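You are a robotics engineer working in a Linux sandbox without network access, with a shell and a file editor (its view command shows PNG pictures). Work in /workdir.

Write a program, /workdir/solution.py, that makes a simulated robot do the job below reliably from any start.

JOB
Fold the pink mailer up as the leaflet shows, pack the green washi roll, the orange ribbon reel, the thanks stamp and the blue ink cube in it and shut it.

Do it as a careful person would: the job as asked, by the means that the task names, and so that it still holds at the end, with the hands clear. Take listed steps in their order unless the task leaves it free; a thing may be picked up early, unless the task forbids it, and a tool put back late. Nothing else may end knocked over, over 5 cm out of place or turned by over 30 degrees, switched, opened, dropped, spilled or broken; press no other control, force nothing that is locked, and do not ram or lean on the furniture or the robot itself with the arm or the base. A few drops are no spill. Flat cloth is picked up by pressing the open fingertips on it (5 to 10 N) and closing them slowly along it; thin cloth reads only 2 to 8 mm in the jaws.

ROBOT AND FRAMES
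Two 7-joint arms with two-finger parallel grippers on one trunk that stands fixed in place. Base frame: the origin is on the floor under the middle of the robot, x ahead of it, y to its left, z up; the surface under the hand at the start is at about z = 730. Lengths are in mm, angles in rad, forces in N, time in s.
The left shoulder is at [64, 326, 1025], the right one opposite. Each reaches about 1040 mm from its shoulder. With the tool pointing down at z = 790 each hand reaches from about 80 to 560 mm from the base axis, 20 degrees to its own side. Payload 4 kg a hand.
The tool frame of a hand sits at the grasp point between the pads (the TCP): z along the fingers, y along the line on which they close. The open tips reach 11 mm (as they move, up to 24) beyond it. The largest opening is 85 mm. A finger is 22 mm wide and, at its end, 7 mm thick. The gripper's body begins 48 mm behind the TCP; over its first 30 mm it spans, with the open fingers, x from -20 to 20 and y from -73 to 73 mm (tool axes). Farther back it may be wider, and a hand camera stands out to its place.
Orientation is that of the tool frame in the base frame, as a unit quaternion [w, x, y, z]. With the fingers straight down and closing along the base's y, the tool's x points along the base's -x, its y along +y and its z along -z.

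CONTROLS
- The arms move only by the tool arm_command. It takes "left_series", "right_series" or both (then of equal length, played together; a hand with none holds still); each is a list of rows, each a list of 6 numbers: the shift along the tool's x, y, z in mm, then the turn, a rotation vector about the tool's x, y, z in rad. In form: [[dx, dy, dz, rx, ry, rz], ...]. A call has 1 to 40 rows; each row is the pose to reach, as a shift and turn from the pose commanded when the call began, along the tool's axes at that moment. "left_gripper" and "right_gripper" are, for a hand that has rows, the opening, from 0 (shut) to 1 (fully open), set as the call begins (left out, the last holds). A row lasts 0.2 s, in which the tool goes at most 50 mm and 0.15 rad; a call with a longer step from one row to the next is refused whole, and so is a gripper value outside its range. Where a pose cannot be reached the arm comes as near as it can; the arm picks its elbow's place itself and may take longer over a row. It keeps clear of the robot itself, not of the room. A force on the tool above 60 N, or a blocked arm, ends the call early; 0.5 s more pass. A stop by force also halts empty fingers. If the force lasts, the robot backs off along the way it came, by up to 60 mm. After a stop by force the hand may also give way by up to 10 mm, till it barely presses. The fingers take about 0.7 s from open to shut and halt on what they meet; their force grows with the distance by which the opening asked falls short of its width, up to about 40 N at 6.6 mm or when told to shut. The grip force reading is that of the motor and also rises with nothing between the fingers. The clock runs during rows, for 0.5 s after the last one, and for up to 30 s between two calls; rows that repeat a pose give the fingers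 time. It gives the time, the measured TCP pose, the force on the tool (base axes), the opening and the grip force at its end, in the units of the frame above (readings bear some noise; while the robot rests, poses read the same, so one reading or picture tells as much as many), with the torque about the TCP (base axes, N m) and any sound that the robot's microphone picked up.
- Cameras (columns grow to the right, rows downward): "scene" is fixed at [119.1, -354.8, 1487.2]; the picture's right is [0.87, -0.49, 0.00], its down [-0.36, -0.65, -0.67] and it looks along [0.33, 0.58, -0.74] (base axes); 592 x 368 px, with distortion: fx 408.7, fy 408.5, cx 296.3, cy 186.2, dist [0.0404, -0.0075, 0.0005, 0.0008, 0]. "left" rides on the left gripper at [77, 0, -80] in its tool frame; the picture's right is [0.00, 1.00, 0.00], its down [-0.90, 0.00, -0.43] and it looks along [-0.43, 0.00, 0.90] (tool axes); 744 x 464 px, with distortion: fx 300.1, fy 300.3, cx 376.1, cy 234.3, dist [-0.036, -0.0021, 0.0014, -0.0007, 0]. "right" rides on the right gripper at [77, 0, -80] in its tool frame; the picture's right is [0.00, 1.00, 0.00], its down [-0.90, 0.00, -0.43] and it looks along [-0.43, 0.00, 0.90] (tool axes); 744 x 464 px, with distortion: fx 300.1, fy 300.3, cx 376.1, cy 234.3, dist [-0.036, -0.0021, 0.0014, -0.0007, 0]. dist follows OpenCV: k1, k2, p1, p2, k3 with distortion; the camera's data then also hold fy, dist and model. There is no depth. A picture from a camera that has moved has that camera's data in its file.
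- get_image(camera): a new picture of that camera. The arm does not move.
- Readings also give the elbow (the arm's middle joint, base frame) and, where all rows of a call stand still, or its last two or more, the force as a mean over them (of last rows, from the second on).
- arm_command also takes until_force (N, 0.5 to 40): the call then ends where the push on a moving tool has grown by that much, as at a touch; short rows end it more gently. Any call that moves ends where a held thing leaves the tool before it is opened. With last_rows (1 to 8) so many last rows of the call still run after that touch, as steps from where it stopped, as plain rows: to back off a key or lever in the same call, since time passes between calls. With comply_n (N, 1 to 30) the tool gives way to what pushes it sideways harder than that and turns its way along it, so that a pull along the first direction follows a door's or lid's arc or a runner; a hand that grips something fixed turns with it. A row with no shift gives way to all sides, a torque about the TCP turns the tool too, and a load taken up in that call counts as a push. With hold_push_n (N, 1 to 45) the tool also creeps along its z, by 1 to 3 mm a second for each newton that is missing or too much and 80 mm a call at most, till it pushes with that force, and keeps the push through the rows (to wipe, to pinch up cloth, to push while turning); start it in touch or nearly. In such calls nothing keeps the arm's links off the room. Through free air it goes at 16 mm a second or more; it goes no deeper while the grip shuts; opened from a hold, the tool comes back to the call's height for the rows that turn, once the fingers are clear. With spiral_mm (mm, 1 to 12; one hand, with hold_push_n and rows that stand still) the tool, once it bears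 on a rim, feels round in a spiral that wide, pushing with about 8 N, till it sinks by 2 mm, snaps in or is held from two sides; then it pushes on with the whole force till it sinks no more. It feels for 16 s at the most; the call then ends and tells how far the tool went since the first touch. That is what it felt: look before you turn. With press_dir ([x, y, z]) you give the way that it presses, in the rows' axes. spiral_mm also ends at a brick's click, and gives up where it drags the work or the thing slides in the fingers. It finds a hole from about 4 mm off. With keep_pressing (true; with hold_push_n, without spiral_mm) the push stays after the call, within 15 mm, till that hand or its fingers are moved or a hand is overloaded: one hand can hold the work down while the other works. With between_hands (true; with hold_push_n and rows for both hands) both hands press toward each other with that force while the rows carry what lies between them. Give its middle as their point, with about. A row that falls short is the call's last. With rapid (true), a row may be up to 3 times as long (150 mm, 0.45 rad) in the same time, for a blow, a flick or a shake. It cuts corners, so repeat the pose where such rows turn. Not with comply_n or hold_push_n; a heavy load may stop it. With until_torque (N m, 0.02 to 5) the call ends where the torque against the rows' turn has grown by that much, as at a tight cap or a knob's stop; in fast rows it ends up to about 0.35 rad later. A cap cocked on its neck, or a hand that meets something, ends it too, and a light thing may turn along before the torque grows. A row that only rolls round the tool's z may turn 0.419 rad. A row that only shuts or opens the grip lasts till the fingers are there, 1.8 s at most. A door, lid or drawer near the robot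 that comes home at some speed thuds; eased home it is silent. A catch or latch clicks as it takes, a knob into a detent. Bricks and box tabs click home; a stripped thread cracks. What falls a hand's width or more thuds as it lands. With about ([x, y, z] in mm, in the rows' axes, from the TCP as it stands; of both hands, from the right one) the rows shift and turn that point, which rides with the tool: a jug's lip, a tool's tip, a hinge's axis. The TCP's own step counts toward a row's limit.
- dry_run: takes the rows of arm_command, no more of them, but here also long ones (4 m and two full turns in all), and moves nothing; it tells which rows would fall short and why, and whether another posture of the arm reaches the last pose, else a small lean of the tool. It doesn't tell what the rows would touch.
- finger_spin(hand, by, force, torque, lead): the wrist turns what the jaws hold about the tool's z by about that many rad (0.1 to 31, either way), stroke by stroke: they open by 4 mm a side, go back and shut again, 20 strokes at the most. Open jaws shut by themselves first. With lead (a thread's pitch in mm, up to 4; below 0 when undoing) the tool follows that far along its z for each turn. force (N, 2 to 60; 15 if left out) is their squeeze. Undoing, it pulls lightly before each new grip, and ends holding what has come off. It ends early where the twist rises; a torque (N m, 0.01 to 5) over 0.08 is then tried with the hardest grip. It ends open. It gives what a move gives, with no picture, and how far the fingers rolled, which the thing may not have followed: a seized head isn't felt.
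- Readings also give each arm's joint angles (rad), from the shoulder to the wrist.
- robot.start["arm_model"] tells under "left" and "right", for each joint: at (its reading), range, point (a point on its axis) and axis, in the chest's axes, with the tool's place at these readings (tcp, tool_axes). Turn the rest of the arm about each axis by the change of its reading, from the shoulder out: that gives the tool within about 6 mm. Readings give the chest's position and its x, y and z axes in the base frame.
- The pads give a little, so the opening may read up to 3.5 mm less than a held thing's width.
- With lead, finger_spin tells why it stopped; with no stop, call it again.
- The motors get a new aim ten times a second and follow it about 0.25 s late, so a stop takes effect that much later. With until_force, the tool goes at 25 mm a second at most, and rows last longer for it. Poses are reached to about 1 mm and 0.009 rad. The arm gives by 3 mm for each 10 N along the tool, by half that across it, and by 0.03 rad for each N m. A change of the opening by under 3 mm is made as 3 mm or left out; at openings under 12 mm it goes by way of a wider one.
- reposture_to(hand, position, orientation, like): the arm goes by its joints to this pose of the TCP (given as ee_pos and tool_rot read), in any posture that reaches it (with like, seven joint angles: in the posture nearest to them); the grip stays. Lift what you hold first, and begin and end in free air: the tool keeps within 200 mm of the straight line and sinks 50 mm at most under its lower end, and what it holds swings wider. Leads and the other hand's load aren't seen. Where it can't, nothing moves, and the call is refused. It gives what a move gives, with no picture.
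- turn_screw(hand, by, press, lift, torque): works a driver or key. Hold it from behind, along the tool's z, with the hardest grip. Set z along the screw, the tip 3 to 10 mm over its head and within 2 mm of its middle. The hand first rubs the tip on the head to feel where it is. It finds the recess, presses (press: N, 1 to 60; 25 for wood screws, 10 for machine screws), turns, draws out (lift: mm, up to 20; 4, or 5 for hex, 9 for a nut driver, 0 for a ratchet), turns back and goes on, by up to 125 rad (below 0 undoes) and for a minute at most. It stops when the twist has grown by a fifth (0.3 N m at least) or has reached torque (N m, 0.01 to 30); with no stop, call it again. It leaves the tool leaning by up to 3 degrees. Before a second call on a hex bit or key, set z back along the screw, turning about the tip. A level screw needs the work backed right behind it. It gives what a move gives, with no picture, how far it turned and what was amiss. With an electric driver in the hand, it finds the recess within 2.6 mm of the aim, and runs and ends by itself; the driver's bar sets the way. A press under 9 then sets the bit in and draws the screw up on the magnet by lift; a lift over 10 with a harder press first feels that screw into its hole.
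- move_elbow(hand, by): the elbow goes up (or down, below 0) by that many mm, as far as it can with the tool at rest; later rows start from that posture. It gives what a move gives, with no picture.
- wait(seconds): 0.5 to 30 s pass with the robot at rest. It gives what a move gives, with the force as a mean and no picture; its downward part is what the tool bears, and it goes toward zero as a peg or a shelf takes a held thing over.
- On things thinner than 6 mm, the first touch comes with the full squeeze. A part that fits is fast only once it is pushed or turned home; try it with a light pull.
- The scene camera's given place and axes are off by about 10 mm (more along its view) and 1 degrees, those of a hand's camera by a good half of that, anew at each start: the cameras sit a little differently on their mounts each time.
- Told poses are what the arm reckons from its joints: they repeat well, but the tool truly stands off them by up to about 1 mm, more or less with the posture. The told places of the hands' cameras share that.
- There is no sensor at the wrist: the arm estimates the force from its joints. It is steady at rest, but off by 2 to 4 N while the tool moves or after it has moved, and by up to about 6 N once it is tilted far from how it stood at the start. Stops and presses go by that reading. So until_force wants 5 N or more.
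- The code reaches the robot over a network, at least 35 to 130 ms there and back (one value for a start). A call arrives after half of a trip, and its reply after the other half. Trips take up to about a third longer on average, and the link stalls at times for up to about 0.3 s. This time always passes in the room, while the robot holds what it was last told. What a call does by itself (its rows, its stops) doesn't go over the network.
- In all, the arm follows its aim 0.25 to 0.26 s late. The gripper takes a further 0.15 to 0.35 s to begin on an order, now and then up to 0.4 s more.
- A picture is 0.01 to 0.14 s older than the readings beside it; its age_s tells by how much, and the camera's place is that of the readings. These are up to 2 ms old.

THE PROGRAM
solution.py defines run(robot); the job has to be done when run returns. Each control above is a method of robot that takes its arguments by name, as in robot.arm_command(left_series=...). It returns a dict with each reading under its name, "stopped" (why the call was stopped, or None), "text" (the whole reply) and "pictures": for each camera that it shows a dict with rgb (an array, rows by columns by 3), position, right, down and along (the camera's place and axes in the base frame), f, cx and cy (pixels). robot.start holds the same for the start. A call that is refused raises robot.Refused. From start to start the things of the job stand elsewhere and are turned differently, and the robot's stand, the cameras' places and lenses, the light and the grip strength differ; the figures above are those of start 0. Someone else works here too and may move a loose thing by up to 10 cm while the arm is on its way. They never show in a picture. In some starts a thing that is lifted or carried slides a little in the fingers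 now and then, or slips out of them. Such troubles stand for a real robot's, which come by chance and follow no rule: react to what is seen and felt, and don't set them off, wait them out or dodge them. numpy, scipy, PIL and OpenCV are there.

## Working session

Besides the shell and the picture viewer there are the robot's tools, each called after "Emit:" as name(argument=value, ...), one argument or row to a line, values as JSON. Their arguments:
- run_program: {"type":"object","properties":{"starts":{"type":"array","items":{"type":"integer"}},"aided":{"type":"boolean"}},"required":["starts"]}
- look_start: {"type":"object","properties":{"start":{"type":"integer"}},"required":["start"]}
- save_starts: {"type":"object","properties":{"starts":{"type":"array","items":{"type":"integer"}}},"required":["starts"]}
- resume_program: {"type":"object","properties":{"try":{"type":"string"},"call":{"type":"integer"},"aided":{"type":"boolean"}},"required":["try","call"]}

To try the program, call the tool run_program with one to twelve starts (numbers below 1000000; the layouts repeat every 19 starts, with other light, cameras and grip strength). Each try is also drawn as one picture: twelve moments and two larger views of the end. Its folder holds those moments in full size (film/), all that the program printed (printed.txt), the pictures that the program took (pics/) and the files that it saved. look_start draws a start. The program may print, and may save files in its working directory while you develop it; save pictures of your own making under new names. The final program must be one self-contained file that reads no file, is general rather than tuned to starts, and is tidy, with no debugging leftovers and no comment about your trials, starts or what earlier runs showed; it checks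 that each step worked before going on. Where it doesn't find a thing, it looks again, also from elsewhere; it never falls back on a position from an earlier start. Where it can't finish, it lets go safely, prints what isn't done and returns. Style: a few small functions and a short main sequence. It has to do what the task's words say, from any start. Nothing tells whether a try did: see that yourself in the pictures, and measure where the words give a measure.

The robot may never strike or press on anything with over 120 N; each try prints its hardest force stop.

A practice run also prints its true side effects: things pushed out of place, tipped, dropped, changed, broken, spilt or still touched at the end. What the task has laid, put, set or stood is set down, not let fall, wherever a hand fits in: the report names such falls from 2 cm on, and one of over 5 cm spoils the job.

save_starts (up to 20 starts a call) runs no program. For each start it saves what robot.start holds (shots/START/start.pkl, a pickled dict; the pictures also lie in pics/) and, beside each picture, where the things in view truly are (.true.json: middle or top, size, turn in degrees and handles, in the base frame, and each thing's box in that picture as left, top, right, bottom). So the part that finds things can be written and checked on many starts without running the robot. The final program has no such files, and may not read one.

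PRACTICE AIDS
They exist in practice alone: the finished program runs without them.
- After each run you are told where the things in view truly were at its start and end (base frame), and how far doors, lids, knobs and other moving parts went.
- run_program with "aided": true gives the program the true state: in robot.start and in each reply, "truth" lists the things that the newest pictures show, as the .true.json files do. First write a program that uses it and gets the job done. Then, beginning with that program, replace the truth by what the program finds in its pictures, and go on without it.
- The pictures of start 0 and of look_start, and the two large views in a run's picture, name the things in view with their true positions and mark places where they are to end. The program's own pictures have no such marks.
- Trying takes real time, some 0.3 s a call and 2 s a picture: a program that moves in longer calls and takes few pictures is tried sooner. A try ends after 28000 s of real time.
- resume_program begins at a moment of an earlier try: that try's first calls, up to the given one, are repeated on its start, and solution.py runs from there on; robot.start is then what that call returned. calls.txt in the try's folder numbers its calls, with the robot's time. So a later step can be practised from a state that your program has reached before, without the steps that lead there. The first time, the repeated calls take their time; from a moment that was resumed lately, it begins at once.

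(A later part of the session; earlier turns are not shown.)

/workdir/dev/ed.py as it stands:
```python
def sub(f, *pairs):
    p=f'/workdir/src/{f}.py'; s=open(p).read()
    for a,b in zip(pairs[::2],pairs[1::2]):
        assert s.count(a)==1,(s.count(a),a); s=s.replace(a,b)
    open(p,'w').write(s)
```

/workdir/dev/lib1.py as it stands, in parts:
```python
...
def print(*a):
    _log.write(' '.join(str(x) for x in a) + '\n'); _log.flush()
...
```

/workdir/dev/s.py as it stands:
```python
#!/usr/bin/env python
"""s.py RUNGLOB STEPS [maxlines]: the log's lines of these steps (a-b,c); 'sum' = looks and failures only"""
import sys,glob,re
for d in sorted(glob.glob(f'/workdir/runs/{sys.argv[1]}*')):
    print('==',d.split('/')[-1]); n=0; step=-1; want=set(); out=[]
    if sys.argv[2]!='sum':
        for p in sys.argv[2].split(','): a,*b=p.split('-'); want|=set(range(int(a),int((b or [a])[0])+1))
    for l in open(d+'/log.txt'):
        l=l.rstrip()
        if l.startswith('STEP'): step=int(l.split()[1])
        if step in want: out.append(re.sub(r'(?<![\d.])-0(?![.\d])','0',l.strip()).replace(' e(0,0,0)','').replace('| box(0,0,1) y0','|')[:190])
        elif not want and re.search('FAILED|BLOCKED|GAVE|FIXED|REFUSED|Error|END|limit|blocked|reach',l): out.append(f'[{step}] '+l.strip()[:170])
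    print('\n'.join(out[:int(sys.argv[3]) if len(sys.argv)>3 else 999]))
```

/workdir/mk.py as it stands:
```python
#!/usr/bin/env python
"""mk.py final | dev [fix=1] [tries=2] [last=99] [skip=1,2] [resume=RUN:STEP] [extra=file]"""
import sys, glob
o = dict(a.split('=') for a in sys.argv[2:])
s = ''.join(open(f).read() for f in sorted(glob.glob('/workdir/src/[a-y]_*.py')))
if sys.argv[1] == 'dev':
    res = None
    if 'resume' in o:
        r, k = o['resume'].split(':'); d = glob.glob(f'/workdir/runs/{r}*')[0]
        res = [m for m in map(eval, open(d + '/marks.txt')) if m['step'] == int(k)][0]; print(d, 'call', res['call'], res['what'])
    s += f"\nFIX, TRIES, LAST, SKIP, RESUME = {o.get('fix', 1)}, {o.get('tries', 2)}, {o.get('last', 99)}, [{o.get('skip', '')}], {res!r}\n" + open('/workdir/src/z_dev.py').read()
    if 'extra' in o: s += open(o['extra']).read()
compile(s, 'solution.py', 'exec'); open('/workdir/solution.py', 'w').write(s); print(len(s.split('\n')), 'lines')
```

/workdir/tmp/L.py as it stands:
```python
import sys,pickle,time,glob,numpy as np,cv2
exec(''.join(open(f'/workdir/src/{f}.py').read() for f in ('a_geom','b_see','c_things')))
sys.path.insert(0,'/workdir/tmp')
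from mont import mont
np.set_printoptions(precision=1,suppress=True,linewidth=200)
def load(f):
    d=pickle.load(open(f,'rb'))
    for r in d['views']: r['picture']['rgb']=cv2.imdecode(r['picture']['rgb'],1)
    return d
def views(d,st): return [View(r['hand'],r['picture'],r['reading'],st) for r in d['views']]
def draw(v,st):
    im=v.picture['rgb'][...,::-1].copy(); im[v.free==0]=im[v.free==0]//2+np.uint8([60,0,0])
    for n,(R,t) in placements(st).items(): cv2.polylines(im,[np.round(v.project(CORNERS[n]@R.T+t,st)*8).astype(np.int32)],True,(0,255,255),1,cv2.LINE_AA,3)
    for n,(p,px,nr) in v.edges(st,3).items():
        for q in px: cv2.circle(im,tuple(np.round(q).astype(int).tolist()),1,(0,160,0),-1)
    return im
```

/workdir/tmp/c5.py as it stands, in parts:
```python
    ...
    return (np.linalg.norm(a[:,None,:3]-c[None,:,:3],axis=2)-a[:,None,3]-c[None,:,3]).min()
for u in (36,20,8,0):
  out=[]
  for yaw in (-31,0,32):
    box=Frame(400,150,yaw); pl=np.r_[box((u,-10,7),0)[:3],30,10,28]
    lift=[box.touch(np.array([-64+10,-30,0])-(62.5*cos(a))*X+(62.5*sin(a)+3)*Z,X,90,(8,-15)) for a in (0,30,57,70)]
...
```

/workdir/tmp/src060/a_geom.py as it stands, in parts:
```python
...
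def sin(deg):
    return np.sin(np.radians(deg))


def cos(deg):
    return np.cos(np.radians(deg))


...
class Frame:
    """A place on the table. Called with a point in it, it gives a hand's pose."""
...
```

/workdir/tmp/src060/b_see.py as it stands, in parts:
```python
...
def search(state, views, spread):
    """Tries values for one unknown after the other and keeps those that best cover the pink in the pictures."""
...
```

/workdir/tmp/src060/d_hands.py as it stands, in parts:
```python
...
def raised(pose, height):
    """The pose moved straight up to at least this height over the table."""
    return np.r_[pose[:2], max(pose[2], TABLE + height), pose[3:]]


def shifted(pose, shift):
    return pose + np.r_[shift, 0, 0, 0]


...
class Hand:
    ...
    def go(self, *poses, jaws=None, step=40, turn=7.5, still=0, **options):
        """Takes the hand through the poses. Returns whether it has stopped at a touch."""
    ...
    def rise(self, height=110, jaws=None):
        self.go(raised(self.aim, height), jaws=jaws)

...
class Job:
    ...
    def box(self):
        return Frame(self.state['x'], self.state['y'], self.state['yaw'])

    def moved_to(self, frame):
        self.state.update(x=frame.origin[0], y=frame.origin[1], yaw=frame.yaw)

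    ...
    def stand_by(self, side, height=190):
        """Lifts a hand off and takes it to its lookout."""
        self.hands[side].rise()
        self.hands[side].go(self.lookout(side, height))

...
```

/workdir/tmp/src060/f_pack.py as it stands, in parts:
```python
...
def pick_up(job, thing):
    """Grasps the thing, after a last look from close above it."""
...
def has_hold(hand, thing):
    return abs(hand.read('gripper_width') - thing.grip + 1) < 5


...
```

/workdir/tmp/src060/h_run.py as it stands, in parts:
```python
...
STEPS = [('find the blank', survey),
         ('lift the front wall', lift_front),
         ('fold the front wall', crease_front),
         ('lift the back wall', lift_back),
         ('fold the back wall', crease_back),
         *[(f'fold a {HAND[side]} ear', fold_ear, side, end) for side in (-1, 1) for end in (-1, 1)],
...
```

```bash
cd /workdir && sed -i 's/pl=np.r_\[box((u,-10,7),0)\[:3\],30,10,28\]/pl=Frame(*box((u,-10,0),0)[:2],min(yaw,0))((0,0,7),30,(10,28))/; s/for u in (36,20,8,0)/for u in (10,5)/' tmp/c5.py && python tmp/c5.py && python - <<'E'
import sys; sys.path.insert(0,'dev')
from ed import sub
sub('e_fold', "    return np.r_[box((36, -10, 10), 0)[:3], 30, 10, 28]\n", "    return Frame(*box((8, -10, 0), 0)[:2], min(box.yaw, 0))((0, 0, 10), 30, (10, 28))\n")
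E
cat > tmp/ends.py <<'E'
"""things' final places in the box frame, and slides in the fingers"""
import sys,glob,pickle,numpy as np,re
for d in sorted(sum((glob.glob(f'/workdir/runs/{g}*') for g in sys.argv[1].split(',')),[])):
    fs=sorted(glob.glob(d+'/look_*.pkl')); out=''
    ds=[pickle.load(open(f,'rb')) for f in fs[-8:]]
    ds=[x for x in ds if x['tag'] in('fold the right wing','fold the tuck flap')]
    if not ds: print(d.split('/')[-1],'-'); continue
    x=ds[-1]; T=x['truth']; a=np.radians(T['yaw']); R=np.array([[np.cos(a),-np.sin(a)],[np.sin(a),np.cos(a)]])
    for n,s in (('blue ink cube',(30,28)),('thanks stamp',(29,-32)),('green washi roll',(-27,47)),('orange ribbon reel',(-27,-22))):
        t=x['things'][n]; p=(np.array(t['centre'][:2])-[T['x'],T['y']])@R-s
        out+=f" {n.split()[-1]}({p[0]:.0f},{p[1]:.0f},{t['centre'][2]-742:.0f},t{t['tilt']})"
    print(d.split('/')[-1],out.replace('-0,','0,'))
E
python tmp/ends.py 052,060; python dev/s.py 060 sum | grep -vE 'END|pack|front' | head -30
```

```text
10 yaw-31: lift 33 crease 30 wall 13 | yaw0: lift 33 crease 30 wall 13 | yaw32: lift 44 crease 36 wall 28
5 yaw-31: lift 29 crease 26 wall 9 | yaw0: lift 29 crease 26 wall 9 | yaw32: lift 40 crease 33 wall 23
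052_start0  cube(3,0,0,t0) stamp(-2,0,1,t0) roll(-1,1,0,t0) reel(0,0,0,t0)
052_start1 -
052_start10  cube(1,3,0,t0) stamp(-2,0,1,t0) roll(-2,1,0,t0) reel(-3,1,0,t0)
052_start2  cube(2,0,0,t0) stamp(-2,-1,1,t0) roll(0,2,0,t0) reel(1,1,0,t0)
052_start3  cube(0,0,0,t0) stamp(0,-1,1,t0) roll(0,0,0,t0) reel(1,-1,0,t0)
052_start5  cube(1,1,0,t0) stamp(-1,0,1,t0) roll(1,1,0,t0) reel(0,0,0,t0)
052_start6  cube(3,-2,0,t0) stamp(1,2,1,t0) roll(-1,0,0,t0) reel(-1,0,0,t0)
052_start8  cube(-1,-1,0,t0) stamp(-3,-1,0,t0) roll(-1,-2,0,t0) reel(1,-1,0,t0)
060_start210  cube(0,1,0,t0) stamp(-2,-1,1,t0) roll(-1,2,0,t0) reel(0,1,0,t0)
060_start218  cube(3,1,0,t0) stamp(1,1,0,t0) roll(-2,2,0,t0) reel(0,1,0,t0)
060_start220  cube(0,0,0,t0) stamp(-1,0,1,t0) roll(-1,0,0,t0) reel(0,0,0,t0)
060_start221  cube(0,1,0,t0) stamp(0,2,0,t0) roll(0,1,0,t0) reel(0,1,0,t0)
060_start222  cube(-1,1,0,t0) stamp(-4,1,1,t0) roll(-3,0,0,t0) reel(0,-1,0,t0)
060_start224  cube(4,0,0,t0) stamp(0,1,1,t0) roll(0,2,0,t0) reel(0,1,0,t0)
060_start225  cube(2,0,0,t0) stamp(-1,-2,1,t0) roll(1,-1,0,t0) reel(1,-1,0,t0)
060_start226  cube(1,2,0,t0) stamp(-1,0,1,t0) roll(0,2,0,t0) reel(0,2,0,t0)
== 060_start210
== 060_start218
== 060_start220
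== 060_start221
== 060_start222
[1] 24 t50 r(-122,-35,19;62) e(-17,-5,-37) F(-0,-1,0) | box(10,-1,1) y3  !! stopped in row 9 (left hand): the force on the tool passed its limit at 60 N (the readings are fro
[1] BLOCKED stopped in row 9 (left hand): the force on the tool passed its limit at 60 N (the readings are from after the stop); the commanded pose is now the measured one
== 060_start224
== 060_start225
== 060_start226
```

```bash
cd /workdir && cat > tmp/slide.py <<'E'
import sys,glob,re,numpy as np
for d in sorted(sum((glob.glob(f'/workdir/runs/{g}*') for g in sys.argv[1].split(',')),[])):
    out=''; name=None
    for l in open(d+'/log.txt'):
        if l.startswith('STEP'): name=l.split(' try')[0].split()[-1] if ' pack ' in l else None; out+=f' | {name}' if name else ''
        elif name and (m:=re.search(r' r\((.*?);.* '+name+r'\((.*?);(.*?),t(\d+)',l)):
            a,b=(np.array(eval(m[i]),float) for i in (1,2)); out+=f" {b[2]-a[2]:.0f}"+(f"t{m[4]}" if m[4]!='0' else '')
        if name and 'held thing' in l: out+=' LEFT'
    print(d.split('/')[-1],out)
E
python tmp/slide.py 060; grep -l "held thing" runs/060*/log.txt | wc -l; for f in runs/060*/log.txt; do awk '/^STEP/{s=$2} /held thing/{printf "%s ", s}' $f; echo; done
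```

```text
060_start210  | cube 5 | cube 4 4 5 4 | stamp 6 6 6t1 7 | roll 3 3 3 3 3 | reel 7 7 7 7
060_start218  | cube 5 | cube 6 6 6 6 | stamp 6 7 6 7 | roll 4 5 5t1 5 | reel 6 6 7 6
060_start220  | cube 4 4 4 4 | stamp 4 3 4t1 4t1 | roll 4 3 4 4 | reel 5 6 6 6
060_start221  | cube 5 5 5 5 | stamp 4 5t1 4t1 5 | roll 2 2 2 2 | reel 9 8 8 8
060_start222  | cube 6 5 5 5 | stamp 5t1 5 5 5 | roll 2 1 2 1 | reel 6t1 6 6 6
060_start224  | cube 5 5 5 6 5 | stamp 5 5 4 5 | roll 4 4 3 4 3 | reel 6 6 6 6
060_start225  | cube 4 4 4 4 | stamp 5 5t1 6 6 | roll 2 2 2 3 | reel 7 7t1 7t1 7t1
060_start226  | cube 6 6 6 6 | stamp 5 5 5 5 | roll 3 | roll 3 3 3 3 | reel 8 8 8 8
8
5 13 13 13 14 20 
5 13 13 14 
5 13 13 14 
5 13 13 13 14 14 14 14 14 14 14 14 20 
5 13 13 14 20 
5 13 13 14 23 
5 13 13 20 22 23 
5 14 14 14 23 
```

```bash
cd /workdir && python - <<'E'
import sys; sys.path.insert(0,'dev')
from ed import sub
sub('f_pack', "    hand.go(raised(hand.aim, 100), shifted(pose, 85 * back), shifted(pose, 22 * back))\n", "    hand.go(raised(hand.aim, 88), shifted(pose, 82 * back), shifted(pose, 22 * back))\n",
'''    hand, box = job.right, job.box
    gate = box((-45, -190, 105), 180)
    if not pick_up(job, thing):
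        return False
    hand.rise(100)
    if has_hold(hand, thing):
        hand.go(gate, box((-30, thing.slot[1] - thing.offset, 100), 180, pitch=thing.pitch))
''', '''    """Carries a thing low over the table to the box, lifts it over the wall and sets it down in its place."""
    hand, box = job.right, job.box
    gate = box((-35, -165, 46), 180, pitch=thing.pitch)
    if not pick_up(job, thing):
        return False
    hand.go(raised(hand.aim, 46), gate)
    if has_hold(hand, thing):
        hand.go(raised(gate, 80), raised(gate, 88), box((-30, thing.slot[1] - thing.offset, 88), 180, pitch=thing.pitch))
''', "    hand.go(gate)\n    return level", "    hand.go(raised(gate, 130))\n    return level")
E
cat > tmp/x_pack.py <<'E'

def fake(job):
    job.moved_to(Frame(440, 130)); job.stand_by(1); return True
STEPS[1:] = [('fake', fake), *STEPS[16:20]]
E
./mk.py dev fix=0 tries=4 extra=tmp/x_pack.py
```

```text
1200 lines
```

Emit:
run_program(
  starts=[300,301,302,303,304,305,306,307,308,309],
  aided=true,
)

```text
start 300: the program ran to its end; ended at 152 s after 76 calls; force stops 0; side effects: none; picture: runs/061_start300/film.png
truly, at the start (base frame, mm): pink mailer middle [390.0, 147.0, 731.0], turned -105.0 degrees; green washi roll middle [321.0, -300.0, 743.0], turned -159.0 degrees; pink mailer inside top [394.0, 146.0, 733.0], turned -105.0 degrees; orange ribbon reel middle [365.0, -176.0, 743.0], turned 1.0 degrees; thanks stamp middle [401.0, -269.0, 743.0], turned 27.0 degrees; blue ink cube middle [285.0, -207.0, 743.0], turned 15.0 degrees; teal t-shirt middle [588.0, -399.0, 763.0], its own corners (two of the hem, then the upper outer ends) [[509.0, -347.0, 732.0], [684.0, -326.0, 735.0], [655.0, -395.0, 731.0],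 [567.0, -403.0, 731.0]], the middle of its top edge [652.0, -416.0, 732.0], 18% lying open; bamboo tray middle [343.0, -238.0, 737.0], turned 21.0 degrees; wooden heart middle [749.0, -360.0, 739.0], turned -75.0 degrees; pink mailer back wall middle [482.0, 123.0, 731.0], turned to -0.0 degrees (shut 90.0, open 0.0); pink mailer right back ear middle [450.0, 4.0, 731.0], turned to 0.0 degrees (shut 90.0, open 0.0); pink mailer right outer wall middle [357.0, 21.0, 731.0], turned to 0.0 degrees (shut 90.0, open 0.0); pink mailer right lid wing middle [547.0, -8.0, 731.0], turned to 0.0 degrees (shut 90.0, open 0.0); pink mailer lid middle [573.0, 100.0, 731.0], turned to -0.0 degrees (shut 90.0, open 0.0); pink mailer right wall top middle [348.0, -12.0, 731.0], turned to 0.0 degrees (shut 90.0, open 0.0); pink mailer right inner wall middle [340.0, -45.0, 731.0], turned to 0.0 degrees (shut 90.0, open 0.0)
truly, at the end (base frame, mm): pink mailer middle [390.0, 148.0, 731.0], turned -105.0 degrees; green washi roll middle [413.0, 177.0, 742.0], turned -162.0 degrees; pink mailer inside top [394.0, 147.0, 733.0], turned -105.0 degrees; orange ribbon reel middle [412.0, 108.0, 742.0], turned 1.0 degrees; thanks stamp middle [469.0, 98.0, 742.0], turned 180.0 degrees; blue ink cube middle [472.0, 159.0, 742.0], turned 90.0 degrees; pink mailer right back ear middle [451.0, 4.0, 732.0], turned to 0.0 degrees (shut 90.0, open 0.0); pink mailer right wall top middle [349.0, -12.0, 732.0], turned to -0.0 degrees (shut 90.0, open 0.0); pink mailer right inner wall middle [341.0, -45.0, 732.0], turned to -0.0 degrees (shut 90.0, open 0.0); pink mailer right outer wall middle [358.0, 22.0, 732.0], turned to 0.0 degrees (shut 90.0, open 0.0); pink mailer right lid wing middle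 [547.0, -7.0, 732.0], turned to 0.0 degrees (shut 90.0, open 0.0); pink mailer left wall top middle [432.0, 307.0, 732.0], turned to -0.0 degrees (shut 90.0, open 0.0); pink mailer left outer wall middle [423.0, 273.0, 732.0], turned to 0.0 degrees (shut 90.0, open 0.0); pink mailer left inner wall middle [440.0, 340.0, 732.0], turned to -0.0 degrees (shut 90.0, open 0.0); pink mailer right front ear middle [268.0, 52.0, 732.0], turned to 0.0 degrees (shut 90.0, open 0.0); pink mailer left front ear middle [330.0, 291.0, 732.0], turned to 0.0 degrees (shut 90.0, open 0.0)
truly, parts that move: pink mailer back wall turns from 90 (shut) to 0 (open) degrees: -0 at the start, -0 to -0 on the way, 0 at the end; pink mailer right back ear turns from 90 (shut) to 0 (open) degrees: 0 at the start, 0 to 0 on the way, 0 at the end; pink mailer right outer wall turns from 90 (shut) to 0 (open) degrees: 0 at the start, 0 to 0 on the way, 0 at the end; pink mailer right lid wing turns from 90 (shut) to 0 (open) degrees: 0 at the start, 0 to 0 on the way, 0 at the end; pink mailer lid turns from 90 (shut) to 0 (open) degrees: -0 at the start, -0 to -0 on the way, 0 at the end; pink mailer right wall top turns from 90 (shut) to 0 (open) degrees: 0 at the start, 0 to 0 on the way, -0 at the end; pink mailer right inner wall turns from 90 (shut) to 0 (open) degrees: 0 at the start, 0 to 0 on the way, -0 at the end; pink mailer left inner wall turns from 90 (shut) to 0 (open) degrees: 0 at the start, 0 to 0 on the way, -0 at the end
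END

start 301: the program ran to its end; ended at 151 s after 76 calls; force stops 0; side effects: none; picture: runs/061_start301/film.png
truly, at the start (base frame, mm): pink mailer middle [354.0, 119.0, 731.0], turned -97.0 degrees; green washi roll middle [315.0, -213.0, 743.0], turned 94.0 degrees; pink mailer inside top [358.0, 118.0, 733.0], turned -97.0 degrees; orange ribbon reel middle [421.0, -293.0, 743.0], turned -106.0 degrees; thanks stamp middle [321.0, -299.0, 743.0], turned -80.0 degrees; blue ink cube middle [415.0, -207.0, 743.0], turned -92.0 degrees; pink mailer lid middle [542.0, 95.0, 731.0], turned to -0.0 degrees (shut 90.0, open 0.0); pink mailer back wall middle [449.0, 107.0, 731.0], turned to -0.0 degrees (shut 90.0, open 0.0); pink mailer tuck flap middle [632.0, 84.0, 731.0], turned to -0.0 degrees (shut 90.0, open 0.0); pink mailer right lid wing middle [530.0, -14.0, 731.0], turned to 0.0 degrees (shut 90.0, open 0.0); pink mailer left lid wing middle [557.0, 205.0, 731.0], turned to 0.0 degrees (shut 90.0, open 0.0); pink mailer right back ear middle [432.0, -15.0, 731.0], turned to 0.0 degrees (shut 90.0, open 0.0); pink mailer left back ear middle [463.0, 230.0, 731.0], turned to 0.0 degrees (shut 90.0, open 0.0); bamboo tray middle [368.0, -253.0, 737.0], turned -86.0 degrees; box leaflet middle [820.0, 50.0, 863.0], turned -78.0 degrees; pink mailer right outer wall middle [338.0, -10.0, 731.0], turned to 0.0 degrees (shut 90.0, open 0.0)
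truly, at the end (base frame, mm): pink mailer middle [355.0, 119.0, 731.0], turned -97.0 degrees; green washi roll middle [411.0, 177.0, 742.0], turned 95.0 degrees; pink mailer inside top [359.0, 119.0, 733.0], turned -97.0 degrees; orange ribbon reel middle [413.0, 107.0, 742.0], turned -106.0 degrees; thanks stamp middle [469.0, 98.0, 742.0], turned 0.0 degrees; blue ink cube middle [473.0, 158.0, 742.0], turned -89.0 degrees; pink mailer right back ear middle [433.0, -15.0, 732.0], turned to 0.0 degrees (shut 90.0, open 0.0); pink mailer right outer wall middle [339.0, -10.0, 732.0], turned to 0.0 degrees (shut 90.0, open 0.0); pink mailer right wall top middle [335.0, -44.0, 732.0], turned to -0.0 degrees (shut 90.0, open 0.0); pink mailer right inner wall middle [331.0, -78.0, 732.0], turned to -0.0 degrees (shut 90.0, open 0.0); pink mailer right lid wing middle [531.0, -14.0, 732.0], turned to 0.0 degrees (shut 90.0, open 0.0); pink mailer left inner wall middle [380.0, 317.0, 732.0], turned to -0.0 degrees (shut 90.0, open 0.0); pink mailer left wall top middle [375.0, 283.0, 732.0], turned to -0.0 degrees (shut 90.0, open 0.0); pink mailer back wall middle [450.0, 108.0, 731.0], turned to -0.0 degrees (shut 90.0, open 0.0); pink mailer left outer wall middle [371.0, 248.0, 732.0], turned to 0.0 degrees (shut 90.0, open 0.0); pink mailer right front ear middle [246.0, 8.0, 732.0], turned to -0.0 degrees (shut 90.0, open 0.0)
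truly, parts that move: pink mailer lid turns from 90 (shut) to 0 (open) degrees: -0 at the start, -0 to -0 on the way, 0 at the end; pink mailer back wall turns from 90 (shut) to 0 (open) degrees: -0 at the start, -0 to -0 on the way, -0 at the end; pink mailer tuck flap turns from 90 (shut) to 0 (open) degrees: -0 at the start, -0 to -0 on the way, -0 at the end; pink mailer right lid wing turns from 90 (shut) to 0 (open) degrees: 0 at the start, 0 to 0 on the way, 0 at the end; pink mailer left lid wing turns from 90 (shut) to 0 (open) degrees: 0 at the start, 0 to 0 on the way, 0 at the end; pink mailer right back ear turns from 90 (shut) to 0 (open) degrees: 0 at the start, 0 to 0 on the way, 0 at the end; pink mailer left back ear turns from 90 (shut) to 0 (open) degrees: 0 at the start, 0 to 0 on the way, 0 at the end; pink mailer right outer wall turns from 90 (shut) to 0 (open) degrees: 0 at the start, 0 to 0 on the way, 0 at the end
END

start 302: the program ran to its end; ended at 183 s after 96 calls; force stops 0; side effects: none; picture: runs/061_start302/film.png
truly, at the start (base frame, mm): pink mailer middle [503.0, 195.0, 732.0], turned -101.0 degrees; green washi roll middle [468.0, -145.0, 743.0], turned -6.0 degrees; pink mailer inside top [507.0, 194.0, 733.0], turned -101.0 degrees; orange ribbon reel middle [373.0, -236.0, 743.0], turned 154.0 degrees; thanks stamp middle [382.0, -136.0, 743.0], turned -180.0 degrees; blue ink cube middle [458.0, -244.0, 743.0], turned 168.0 degrees; bamboo tray middle [420.0, -190.0, 737.0], turned 174.0 degrees; pink mailer back wall middle [597.0, 177.0, 731.0], turned to 0.0 degrees (shut 90.0, open 0.0); pink mailer right outer wall middle [479.0, 67.0, 732.0], turned to -0.0 degrees (shut 90.0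, open 0.0); pink mailer front wall middle [410.0, 213.0, 732.0], turned to -0.0 degrees (shut 90.0, open 0.0); pink mailer right back ear middle [572.0, 56.0, 731.0], turned to 0.0 degrees (shut 90.0, open 0.0); pink mailer right wall top middle [472.0, 33.0, 732.0], turned to 0.0 degrees (shut 90.0, open 0.0); pink mailer right front ear middle [387.0, 91.0, 732.0], turned to -0.0 degrees (shut 90.0, open 0.0); teal t-shirt middle [688.0, -350.0, 763.0], its own corners (two of the hem, then the upper outer ends) [[609.0, -297.0, 732.0], [784.0, -277.0, 735.0], [755.0, -345.0, 731.0], [666.0, -353.0, 731.0]], the middle of its top edge [752.0, -367.0, 732.0], 18% lying open; pink mailer left outer wall middle [528.0, 322.0, 732.0], turned to -0.0 degrees (shut 90.0, open 0.0); pink mailer left back ear middle [619.0, 298.0, 732.0], turned to 0.0 degrees (shut 90.0, open 0.0)
truly, at the end (base frame, mm): pink mailer middle [503.0, 195.0, 732.0], turned -101.0 degrees; green washi roll middle [412.0, 177.0, 742.0], turned 0.0 degrees; pink mailer inside top [507.0, 194.0, 733.0], turned -101.0 degrees; orange ribbon reel middle [415.0, 109.0, 742.0], turned 154.0 degrees; thanks stamp middle [469.0, 98.0, 743.0], turned -180.0 degrees; blue ink cube middle [471.0, 157.0, 742.0], turned -180.0 degrees; pink mailer right inner wall middle [466.0, -1.0, 732.0], turned to -0.0 degrees (shut 90.0, open 0.0); pink mailer right wall top middle [472.0, 33.0, 732.0], turned to -0.0 degrees (shut 90.0, open 0.0); pink mailer right outer wall middle [479.0, 67.0, 732.0], turned to 0.0 degrees (shut 90.0, open 0.0); pink mailer right front ear middle [388.0, 91.0, 731.0], turned to 0.0 degrees (shut 90.0, open 0.0); pink mailer left front ear middle [434.0, 334.0, 732.0], turned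 to -0.0 degrees (shut 90.0, open 0.0); bamboo tray middle [420.0, -190.0, 737.0], turned 174.0 degrees; pink mailer front wall middle [410.0, 213.0, 731.0], turned to 0.0 degrees (shut 90.0, open 0.0); pink mailer left outer wall middle [528.0, 323.0, 732.0], turned to -0.0 degrees (shut 90.0, open 0.0); pink mailer right back ear middle [573.0, 56.0, 732.0], turned to 0.0 degrees (shut 90.0, open 0.0); pink mailer left wall top middle [534.0, 357.0, 732.0], turned to 0.0 degrees (shut 90.0, open 0.0)
truly, parts that move: pink mailer back wall turns from 90 (shut) to 0 (open) degrees: 0 at the start, 0 to 0 on the way, -0 at the end; pink mailer right outer wall turns from 90 (shut) to 0 (open) degrees: -0 at the start, -0 to -0 on the way, 0 at the end; pink mailer front wall turns from 90 (shut) to 0 (open) degrees: -0 at the start, -0 to -0 on the way, 0 at the end; pink mailer right back ear turns from 90 (shut) to 0 (open) degrees: 0 at the start, 0 to 0 on the way, 0 at the end; pink mailer right wall top turns from 90 (shut) to 0 (open) degrees: 0 at the start, 0 to 0 on the way, -0 at the end; pink mailer right front ear turns from 90 (shut) to 0 (open) degrees: -0 at the start, -0 to 0.1 on the way, 0 at the end; pink mailer left outer wall turns from 90 (shut) to 0 (open) degrees: -0 at the start, -0 to -0 on the way, -0 at the end; pink mailer left back ear turns from 90 (shut) to 0 (open) degrees: 0 at the start, 0 to 0 on the way, 0 at the end
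2 pack the blue ink cube: 4 tries
END

start 303: the program ran to its end; ended at 150 s after 76 calls; force stops 0; side effects: none; picture: runs/061_start303/film.png
truly, at the start (base frame, mm): pink mailer middle [418.0, 205.0, 731.0], turned -121.0 degrees; green washi roll middle [334.0, -98.0, 743.0], turned 85.0 degrees; pink mailer inside top [421.0, 203.0, 733.0], turned -121.0 degrees; orange ribbon reel middle [427.0, -192.0, 743.0], turned -115.0 degrees; thanks stamp middle [327.0, -183.0, 743.0], turned -89.0 degrees; blue ink cube middle [434.0, -106.0, 743.0], turned -101.0 degrees; teal t-shirt middle [588.0, -350.0, 763.0], its own corners (two of the hem, then the upper outer ends) [[509.0, -297.0, 732.0], [684.0, -277.0, 735.0], [655.0, -345.0, 731.0], [566.0, -353.0, 731.0]], the middle of its top edge [652.0, -367.0, 732.0], 18% lying open; pink mailer left back ear middle [562.0, 262.0, 731.0], turned to 0.0 degrees (shut 90.0, open 0.0); pink mailer left outer wall middle [485.0, 316.0, 731.0], turned to 0.0 degrees (shut 90.0, open 0.0); pink mailer left lid wing middle [638.0, 201.0, 731.0], turned to 0.0 degrees (shut 90.0, open 0.0); pink mailer left wall top middle [503.0, 346.0, 731.0], turned to 0.0 degrees (shut 90.0, open 0.0); pink mailer left inner wall middle [521.0, 375.0, 731.0], turned to 0.0 degrees (shut 90.0, open 0.0); pink mailer back wall middle [500.0, 155.0, 731.0], turned to -0.0 degrees (shut 90.0, open 0.0); pink mailer lid middle [580.0, 107.0, 731.0], turned to -0.0 degrees (shut 90.0, open 0.0); box leaflet middle [820.0, 209.0, 863.0], turned -75.0 degrees; wooden heart middle [749.0, -310.0, 739.0], turned -75.0 degrees
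truly, at the end (base frame, mm): pink mailer middle [418.0, 205.0, 731.0], turned -121.0 degrees; green washi roll middle [414.0, 177.0, 742.0], turned 82.0 degrees; pink mailer inside top [422.0, 203.0, 733.0], turned -121.0 degrees; orange ribbon reel middle [413.0, 108.0, 742.0], turned -115.0 degrees; thanks stamp middle [468.0, 98.0, 742.0], turned 0.0 degrees; blue ink cube middle [472.0, 159.0, 742.0], turned -90.0 degrees; pink mailer right back ear middle [435.0, 50.0, 732.0], turned to 0.0 degrees (shut 90.0, open 0.0); bamboo tray middle [380.0, -145.0, 737.0], turned -95.0 degrees; pink mailer right inner wall middle [316.0, 34.0, 732.0], turned to -0.0 degrees (shut 90.0, open 0.0); pink mailer right wall top middle [333.0, 64.0, 732.0], turned to -0.0 degrees (shut 90.0, open 0.0); pink mailer right lid wing middle [525.0, 12.0, 732.0], turned to 0.0 degrees (shut 90.0, open 0.0); pink mailer right outer wall middle [351.0, 93.0, 731.0], turned to 0.0 degrees (shut 90.0, open 0.0); pink mailer left front ear middle [401.0, 359.0, 732.0], turned to 0.0 degrees (shut 90.0, open 0.0); pink mailer left outer wall middle [485.0, 316.0, 732.0], turned to 0.0 degrees (shut 90.0, open 0.0); pink mailer front wall middle [337.0, 254.0, 732.0], turned to 0.0 degrees (shut 90.0, open 0.0); pink mailer left wall top middle [503.0, 346.0, 732.0], turned to -0.0 degrees (shut 90.0, open 0.0)
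truly, parts that move: pink mailer left back ear turns from 90 (shut) to 0 (open) degrees: 0 at the start, 0 to 0 on the way, 0 at the end; pink mailer left outer wall turns from 90 (shut) to 0 (open) degrees: 0 at the start, 0 to 0 on the way, 0 at the end; pink mailer left lid wing turns from 90 (shut) to 0 (open) degrees: 0 at the start, 0 to 0 on the way, 0 at the end; pink mailer left wall top turns from 90 (shut) to 0 (open) degrees: 0 at the start, 0 to 0 on the way, -0 at the end; pink mailer left inner wall turns from 90 (shut) to 0 (open) degrees: 0 at the start, 0 to 0 on the way, -0 at the end; pink mailer back wall turns from 90 (shut) to 0 (open) degrees: -0 at the start, -0 to -0 on the way, 0 at the end; pink mailer lid turns from 90 (shut) to 0 (open) degrees: -0 at the start, -0 to -0 on the way, 0 at the end; pink mailer left front ear turns from 90 (shut) to 0 (open) degrees: -0 at the start, -0 to -0 on the way, 0 at the end
END

start 304: the program ran to its end; ended at 141 s after 76 calls; force stops 0; side effects: none; picture: runs/061_start304/film.png
truly, at the start (base frame, mm): pink mailer middle [412.0, 252.0, 731.0], turned -63.0 degrees; green washi roll middle [314.0, -5.0, 743.0], turned 75.0 degrees; pink mailer inside top [416.0, 254.0, 733.0], turned -63.0 degrees; orange ribbon reel middle [387.0, -114.0, 743.0], turned -125.0 degrees; thanks stamp middle [291.0, -88.0, 743.0], turned -99.0 degrees; blue ink cube middle [410.0, -31.0, 743.0], turned -111.0 degrees; teal t-shirt middle [588.0, -250.0, 763.0], its own corners (two of the hem, then the upper outer ends) [[509.0, -197.0, 732.0], [684.0, -177.0, 735.0], [655.0, -245.0, 731.0], [566.0, -253.0, 731.0]], the middle of its top edge [652.0, -267.0, 732.0],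 18% lying open; pink mailer back wall middle [497.0, 296.0, 731.0], turned to -0.0 degrees (shut 90.0, open 0.0); pink mailer left back ear middle [439.0, 405.0, 731.0], turned to 0.0 degrees (shut 90.0, open 0.0); pink mailer left outer wall middle [353.0, 367.0, 731.0], turned to 0.0 degrees (shut 90.0, open 0.0); pink mailer lid middle [581.0, 338.0, 731.0], turned to -0.0 degrees (shut 90.0, open 0.0); pink mailer left wall top middle [337.0, 398.0, 731.0], turned to 0.0 degrees (shut 90.0, open 0.0); bamboo tray middle [351.0, -59.0, 737.0], turned -105.0 degrees; pink mailer right back ear middle [553.0, 185.0, 731.0], turned to 0.0 degrees (shut 90.0, open 0.0); pink mailer front wall middle [328.0, 208.0, 731.0], turned to 0.0 degrees (shut 90.0, open 0.0); pink mailer left lid wing middle [531.0, 437.0, 731.0], turned to 0.0 degrees (shut 90.0, open 0.0)
truly, at the end (base frame, mm): pink mailer middle [413.0, 252.0, 732.0], turned -63.0 degrees; green washi roll middle [413.0, 177.0, 742.0], turned 69.0 degrees; pink mailer inside top [417.0, 254.0, 733.0], turned -63.0 degrees; orange ribbon reel middle [411.0, 109.0, 742.0], turned -125.0 degrees; thanks stamp middle [467.0, 98.0, 743.0], turned -1.0 degrees; blue ink cube middle [472.0, 159.0, 742.0], turned -90.0 degrees; bamboo tray middle [350.0, -59.0, 737.0], turned -105.0 degrees; pink mailer right front ear middle [387.0, 99.0, 732.0], turned to -0.0 degrees (shut 90.0, open 0.0); pink mailer right inner wall middle [505.0, 76.0, 732.0], turned to 0.0 degrees (shut 90.0, open 0.0); pink mailer left outer wall middle [353.0, 368.0, 732.0], turned to 0.0 degrees (shut 90.0, open 0.0); pink mailer right wall top middle [489.0, 106.0, 732.0], turned to 0.1 degrees (shut 90.0, open 0.0); pink mailer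 back wall middle [498.0, 296.0, 732.0], turned to -0.0 degrees (shut 90.0, open 0.0); pink mailer left back ear middle [440.0, 405.0, 732.0], turned to 0.0 degrees (shut 90.0, open 0.0); pink mailer left wall top middle [337.0, 399.0, 732.0], turned to -0.0 degrees (shut 90.0, open 0.0); pink mailer right outer wall middle [473.0, 137.0, 732.0], turned to -0.0 degrees (shut 90.0, open 0.0); pink mailer front wall middle [329.0, 208.0, 732.0], turned to 0.0 degrees (shut 90.0, open 0.0)
truly, parts that move: pink mailer back wall turns from 90 (shut) to 0 (open) degrees: -0 at the start, -0 to -0 on the way, -0 at the end; pink mailer left back ear turns from 90 (shut) to 0 (open) degrees: 0 at the start, 0 to 0 on the way, 0 at the end; pink mailer left outer wall turns from 90 (shut) to 0 (open) degrees: 0 at the start, 0 to 0 on the way, 0 at the end; pink mailer lid turns from 90 (shut) to 0 (open) degrees: -0 at the start, -0 to -0 on the way, 0 at the end; pink mailer left wall top turns from 90 (shut) to 0 (open) degrees: 0 at the start, 0 to 0 on the way, -0 at the end; pink mailer right back ear turns from 90 (shut) to 0 (open) degrees: 0 at the start, 0 to 0 on the way, 0 at the end; pink mailer front wall turns from 90 (shut) to 0 (open) degrees: 0 at the start, 0 to 0 on the way, 0 at the end; pink mailer left lid wing turns from 90 (shut) to 0 (open) degrees: 0 at the start, 0 to 0 on the way, 0 at the end
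END

start 305: the program ran to its end; ended at 145 s after 78 calls; force stops 0; side effects: none; picture: runs/061_start305/film.png
truly, at the start (base frame, mm): pink mailer middle [462.0, 262.0, 731.0], turned -88.0 degrees; green washi roll middle [425.0, -50.0, 743.0], turned 96.0 degrees; pink mailer inside top [466.0, 262.0, 733.0], turned -88.0 degrees; orange ribbon reel middle [533.0, -125.0, 743.0], turned -104.0 degrees; thanks stamp middle [434.0, -135.0, 743.0], turned -78.0 degrees; blue ink cube middle [524.0, -39.0, 743.0], turned -90.0 degrees; pink mailer back wall middle [558.0, 265.0, 731.0], turned to -0.0 degrees (shut 90.0, open 0.0); pink mailer left back ear middle [552.0, 389.0, 731.0], turned to 0.0 degrees (shut 90.0, open 0.0); pink mailer left outer wall middle [458.0, 392.0, 731.0], turned to 0.0 degrees (shut 90.0, open 0.0); pink mailer lid middle [652.0, 268.0, 731.0], turned to -0.0 degrees (shut 90.0, open 0.0); pink mailer left lid wing middle [649.0, 379.0, 731.0], turned to 0.0 degrees (shut 90.0, open 0.0); pink mailer left wall top middle [457.0, 427.0, 731.0], turned to 0.0 degrees (shut 90.0, open 0.0); pink mailer right back ear middle [560.0, 142.0, 731.0], turned to 0.0 degrees (shut 90.0, open 0.0); pink mailer front wall middle [367.0, 259.0, 731.0], turned to 0.0 degrees (shut 90.0, open 0.0); pink mailer right outer wall middle [467.0, 132.0, 731.0], turned to 0.0 degrees (shut 90.0, open 0.0); pink mailer left inner wall middle [456.0, 461.0, 731.0], turned to 0.0 degrees (shut 90.0, open 0.0)
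truly, at the end (base frame, mm): pink mailer middle [463.0, 263.0, 732.0], turned -88.0 degrees; green washi roll middle [418.0, 179.0, 754.0], turned 112.0 degrees; pink mailer inside top [467.0, 263.0, 733.0], turned -88.0 degrees; orange ribbon reel middle [415.0, 109.0, 742.0], turned -104.0 degrees; thanks stamp middle [467.0, 98.0, 742.0], turned 0.0 degrees; blue ink cube middle [443.0, 163.0, 742.0], turned -96.0 degrees; bamboo tray middle [479.0, -87.0, 737.0], turned -84.0 degrees; pink mailer right inner wall middle [470.0, 64.0, 732.0], turned to 0.0 degrees (shut 90.0, open 0.0); pink mailer right wall top middle [469.0, 98.0, 731.0], turned to -0.0 degrees (shut 90.0, open 0.0); pink mailer front wall middle [368.0, 259.0, 732.0], turned to 0.0 degrees (shut 90.0, open 0.0); pink mailer left front ear middle [365.0, 383.0, 732.0], turned to -0.0 degrees (shut 90.0, open 0.0); pink mailer left outer wall middle [459.0, 393.0, 732.0], turned to 0.0 degrees (shut 90.0, open 0.0); pink mailer right front ear middle [373.0, 136.0, 732.0], turned to -0.0 degrees (shut 90.0, open 0.0); pink mailer right outer wall middle [468.0, 133.0, 731.0], turned to -0.0 degrees (shut 90.0, open 0.0); pink mailer left wall top middle [458.0, 428.0, 732.0], turned to -0.0 degrees (shut 90.0, open 0.0); pink mailer left inner wall middle [456.0, 462.0, 732.0], turned to -0.0 degrees (shut 90.0, open 0.0)
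truly, parts that move: pink mailer back wall turns from 90 (shut) to 0 (open) degrees: -0 at the start, -0 to -0 on the way, -0 at the end; pink mailer left back ear turns from 90 (shut) to 0 (open) degrees: 0 at the start, 0 to 0 on the way, 0 at the end; pink mailer left outer wall turns from 90 (shut) to 0 (open) degrees: 0 at the start, 0 to 0 on the way, 0 at the end; pink mailer lid turns from 90 (shut) to 0 (open) degrees: -0 at the start, -0 to -0 on the way, -0 at the end; pink mailer left lid wing turns from 90 (shut) to 0 (open) degrees: 0 at the start, 0 to 0 on the way, 0 at the end; pink mailer left wall top turns from 90 (shut) to 0 (open) degrees: 0 at the start, 0 to 0 on the way, -0 at the end; pink mailer right back ear turns from 90 (shut) to 0 (open) degrees: 0 at the start, 0 to 0 on the way, 0 at the end; pink mailer front wall turns from 90 (shut) to 0 (open) degrees: 0 at the start, 0 to 0 on the way, 0 at the end
END

start 306: the program ran to its end; ended at 166 s after 82 calls; force stops 0; side effects: none; picture: runs/061_start306/film.png
truly, at the start (base frame, mm): pink mailer middle [407.0, 174.0, 731.0], turned -108.0 degrees; green washi roll middle [363.0, -150.0, 743.0], turned 87.0 degrees; pink mailer inside top [411.0, 173.0, 733.0], turned -108.0 degrees; orange ribbon reel middle [459.0, -241.0, 743.0], turned -113.0 degrees; thanks stamp middle [359.0, -236.0, 743.0], turned -87.0 degrees; blue ink cube middle [463.0, -155.0, 743.0], turned -99.0 degrees; pink mailer back wall middle [498.0, 145.0, 731.0], turned to -0.0 degrees (shut 90.0, open 0.0); pink mailer left back ear middle [534.0, 263.0, 731.0], turned to 0.0 degrees (shut 90.0, open 0.0); pink mailer lid middle [587.0, 116.0, 731.0], turned to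 -0.0 degrees (shut 90.0, open 0.0); pink mailer left lid wing middle [622.0, 221.0, 731.0], turned to 0.0 degrees (shut 90.0, open 0.0); pink mailer left outer wall middle [446.0, 298.0, 731.0], turned to 0.0 degrees (shut 90.0, open 0.0); pink mailer right back ear middle [459.0, 27.0, 731.0], turned to 0.0 degrees (shut 90.0, open 0.0); bamboo tray middle [411.0, -196.0, 737.0], turned -93.0 degrees; pink mailer left wall top middle [457.0, 331.0, 731.0], turned to 0.0 degrees (shut 90.0, open 0.0); pink mailer right lid wing middle [555.0, 11.0, 731.0], turned to 0.0 degrees (shut 90.0, open 0.0); pink mailer tuck flap middle [673.0, 89.0, 731.0], turned to -0.0 degrees (shut 90.0, open 0.0)
truly, at the end (base frame, mm): pink mailer middle [407.0, 174.0, 731.0], turned -108.0 degrees; green washi roll middle [413.0, 179.0, 742.0], turned 86.0 degrees; pink mailer inside top [411.0, 173.0, 733.0], turned -108.0 degrees; orange ribbon reel middle [414.0, 108.0, 742.0], turned -113.0 degrees; thanks stamp middle [468.0, 99.0, 742.0], turned 0.0 degrees; blue ink cube middle [470.0, 159.0, 742.0], turned -90.0 degrees; pink mailer right inner wall middle [347.0, -16.0, 732.0], turned to -0.0 degrees (shut 90.0, open 0.0); pink mailer right wall top middle [357.0, 17.0, 732.0], turned to -0.0 degrees (shut 90.0, open 0.0); pink mailer right back ear middle [459.0, 28.0, 732.0], turned to 0.0 degrees (shut 90.0, open 0.0); pink mailer right outer wall middle [368.0, 50.0, 732.0], turned to 0.0 degrees (shut 90.0, open 0.0); pink mailer left outer wall middle [446.0, 298.0, 732.0], turned to 0.0 degrees (shut 90.0, open 0.0); pink mailer left front ear middle [355.0, 320.0, 732.0], turned to 0.0 degrees (shut 90.0, open 0.0); pink mailer left wall top middle [457.0, 331.0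, 732.0], turned to -0.0 degrees (shut 90.0, open 0.0); pink mailer right lid wing middle [555.0, 11.0, 731.0], turned to 0.0 degrees (shut 90.0, open 0.0); bamboo tray middle [411.0, -196.0, 737.0], turned -93.0 degrees; pink mailer left inner wall middle [467.0, 364.0, 732.0], turned to -0.0 degrees (shut 90.0, open 0.0)
truly, parts that move: pink mailer back wall turns from 90 (shut) to 0 (open) degrees: -0 at the start, -0 to -0 on the way, 0 at the end; pink mailer left back ear turns from 90 (shut) to 0 (open) degrees: 0 at the start, 0 to 0 on the way, 0 at the end; pink mailer lid turns from 90 (shut) to 0 (open) degrees: -0 at the start, -0 to -0 on the way, -0 at the end; pink mailer left lid wing turns from 90 (shut) to 0 (open) degrees: 0 at the start, 0 to 0 on the way, 0 at the end; pink mailer left outer wall turns from 90 (shut) to 0 (open) degrees: 0 at the start, 0 to 0 on the way, 0 at the end; pink mailer right back ear turns from 90 (shut) to 0 (open) degrees: 0 at the start, 0 to 0 on the way, 0 at the end; pink mailer left wall top turns from 90 (shut) to 0 (open) degrees: 0 at the start, 0 to 0 on the way, -0 at the end; pink mailer right lid wing turns from 90 (shut) to 0 (open) degrees: 0 at the start, 0 to 0 on the way, 0 at the end
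3 pack the thanks stamp: 2 tries
END

start 307: the program ran to its end; ended at 148 s after 76 calls; force stops 0; side effects: none; picture: runs/061_start307/film.png
truly, at the start (base frame, mm): pink mailer middle [415.0, 192.0, 731.0], turned -75.0 degrees; green washi roll middle [344.0, -119.0, 743.0], turned 104.0 degrees; pink mailer inside top [419.0, 193.0, 733.0], turned -75.0 degrees; orange ribbon reel middle [461.0, -179.0, 743.0], turned -96.0 degrees; thanks stamp middle [364.0, -202.0, 743.0], turned -70.0 degrees; blue ink cube middle [441.0, -95.0, 743.0], turned -82.0 degrees; teal t-shirt middle [638.0, -350.0, 763.0], its own corners (two of the hem, then the upper outer ends) [[559.0, -297.0, 732.0], [734.0, -277.0, 735.0], [705.0, -345.0, 731.0], [616.0, -353.0, 731.0]], the middle of its top edge [702.0, -367.0, 732.0], 18% lying open; bamboo tray middle [402.0, -149.0, 737.0], turned -76.0 degrees; wooden heart middle [799.0, -310.0, 739.0], turned -75.0 degrees; pink mailer back wall middle [507.0, 218.0, 731.0], turned to -0.0 degrees (shut 90.0, open 0.0); pink mailer right outer wall middle [450.0, 67.0, 731.0], turned to 0.0 degrees (shut 90.0, open 0.0); pink mailer front wall middle [323.0, 167.0, 731.0], turned to 0.0 degrees (shut 90.0, open 0.0); pink mailer right back ear middle [539.0, 98.0, 731.0], turned to 0.0 degrees (shut 90.0, open 0.0); pink mailer right wall top middle [459.0, 33.0, 731.0], turned to 0.0 degrees (shut 90.0, open 0.0); pink mailer right front ear middle [357.0, 48.0, 731.0], turned to -0.0 degrees (shut 90.0, open 0.0); pink mailer left outer wall middle [381.0, 318.0, 731.0], turned to 0.0 degrees (shut 90.0, open 0.0)
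truly, at the end (base frame, mm): pink mailer middle [416.0, 193.0, 731.0], turned -74.0 degrees; green washi roll middle [412.0, 176.0, 742.0], turned 104.0 degrees; pink mailer inside top [420.0, 194.0, 733.0], turned -74.0 degrees; orange ribbon reel middle [412.0, 109.0, 742.0], turned -97.0 degrees; thanks stamp middle [469.0, 99.0, 742.0], turned 0.0 degrees; blue ink cube middle [470.0, 159.0, 742.0], turned -90.0 degrees; pink mailer right inner wall middle [469.0, 1.0, 732.0], turned to -0.0 degrees (shut 90.0, open 0.0); pink mailer right wall top middle [460.0, 34.0, 732.0], turned to 0.0 degrees (shut 90.0, open 0.0); pink mailer right front ear middle [358.0, 49.0, 732.0], turned to 0.0 degrees (shut 90.0, open 0.0); bamboo tray middle [402.0, -149.0, 737.0], turned -76.0 degrees; pink mailer right outer wall middle [451.0, 68.0, 732.0], turned to 0.0 degrees (shut 90.0, open 0.0); pink mailer left outer wall middle [381.0, 318.0, 732.0], turned to 0.0 degrees (shut 90.0, open 0.0); pink mailer left wall top middle [372.0, 352.0, 732.0], turned to -0.0 degrees (shut 90.0, open 0.0); pink mailer left back ear middle [474.0, 337.0, 732.0], turned to 0.0 degrees (shut 90.0, open 0.0); pink mailer left inner wall middle [363.0, 385.0, 732.0], turned to -0.0 degrees (shut 90.0, open 0.0); pink mailer left front ear middle [292.0, 287.0, 732.0], turned to 0.0 degrees (shut 90.0, open 0.0)
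truly, parts that move: pink mailer back wall turns from 90 (shut) to 0 (open) degrees: -0 at the start, -0 to -0 on the way, 0 at the end; pink mailer right outer wall turns from 90 (shut) to 0 (open) degrees: 0 at the start, 0 to 0 on the way, 0 at the end; pink mailer front wall turns from 90 (shut) to 0 (open) degrees: 0 at the start, 0 to 0 on the way, 0 at the end; pink mailer right back ear turns from 90 (shut) to 0 (open) degrees: 0 at the start, 0 to 0 on the way, 0 at the end; pink mailer right wall top turns from 90 (shut) to 0 (open) degrees: 0 at the start, 0 to 0 on the way, 0 at the end; pink mailer right front ear turns from 90 (shut) to 0 (open) degrees: -0 at the start, -0 to -0 on the way, 0 at the end; pink mailer left outer wall turns from 90 (shut) to 0 (open) degrees: 0 at the start, 0 to 0 on the way, 0 at the end; pink mailer left back ear turns from 90 (shut) to 0 (open) degrees: 0 at the start, 0 to 0 on the way, 0 at the end
END

start 308: the program ran to its end; ended at 150 s after 76 calls; force stops 0; side effects: none; picture: runs/061_start308/film.png
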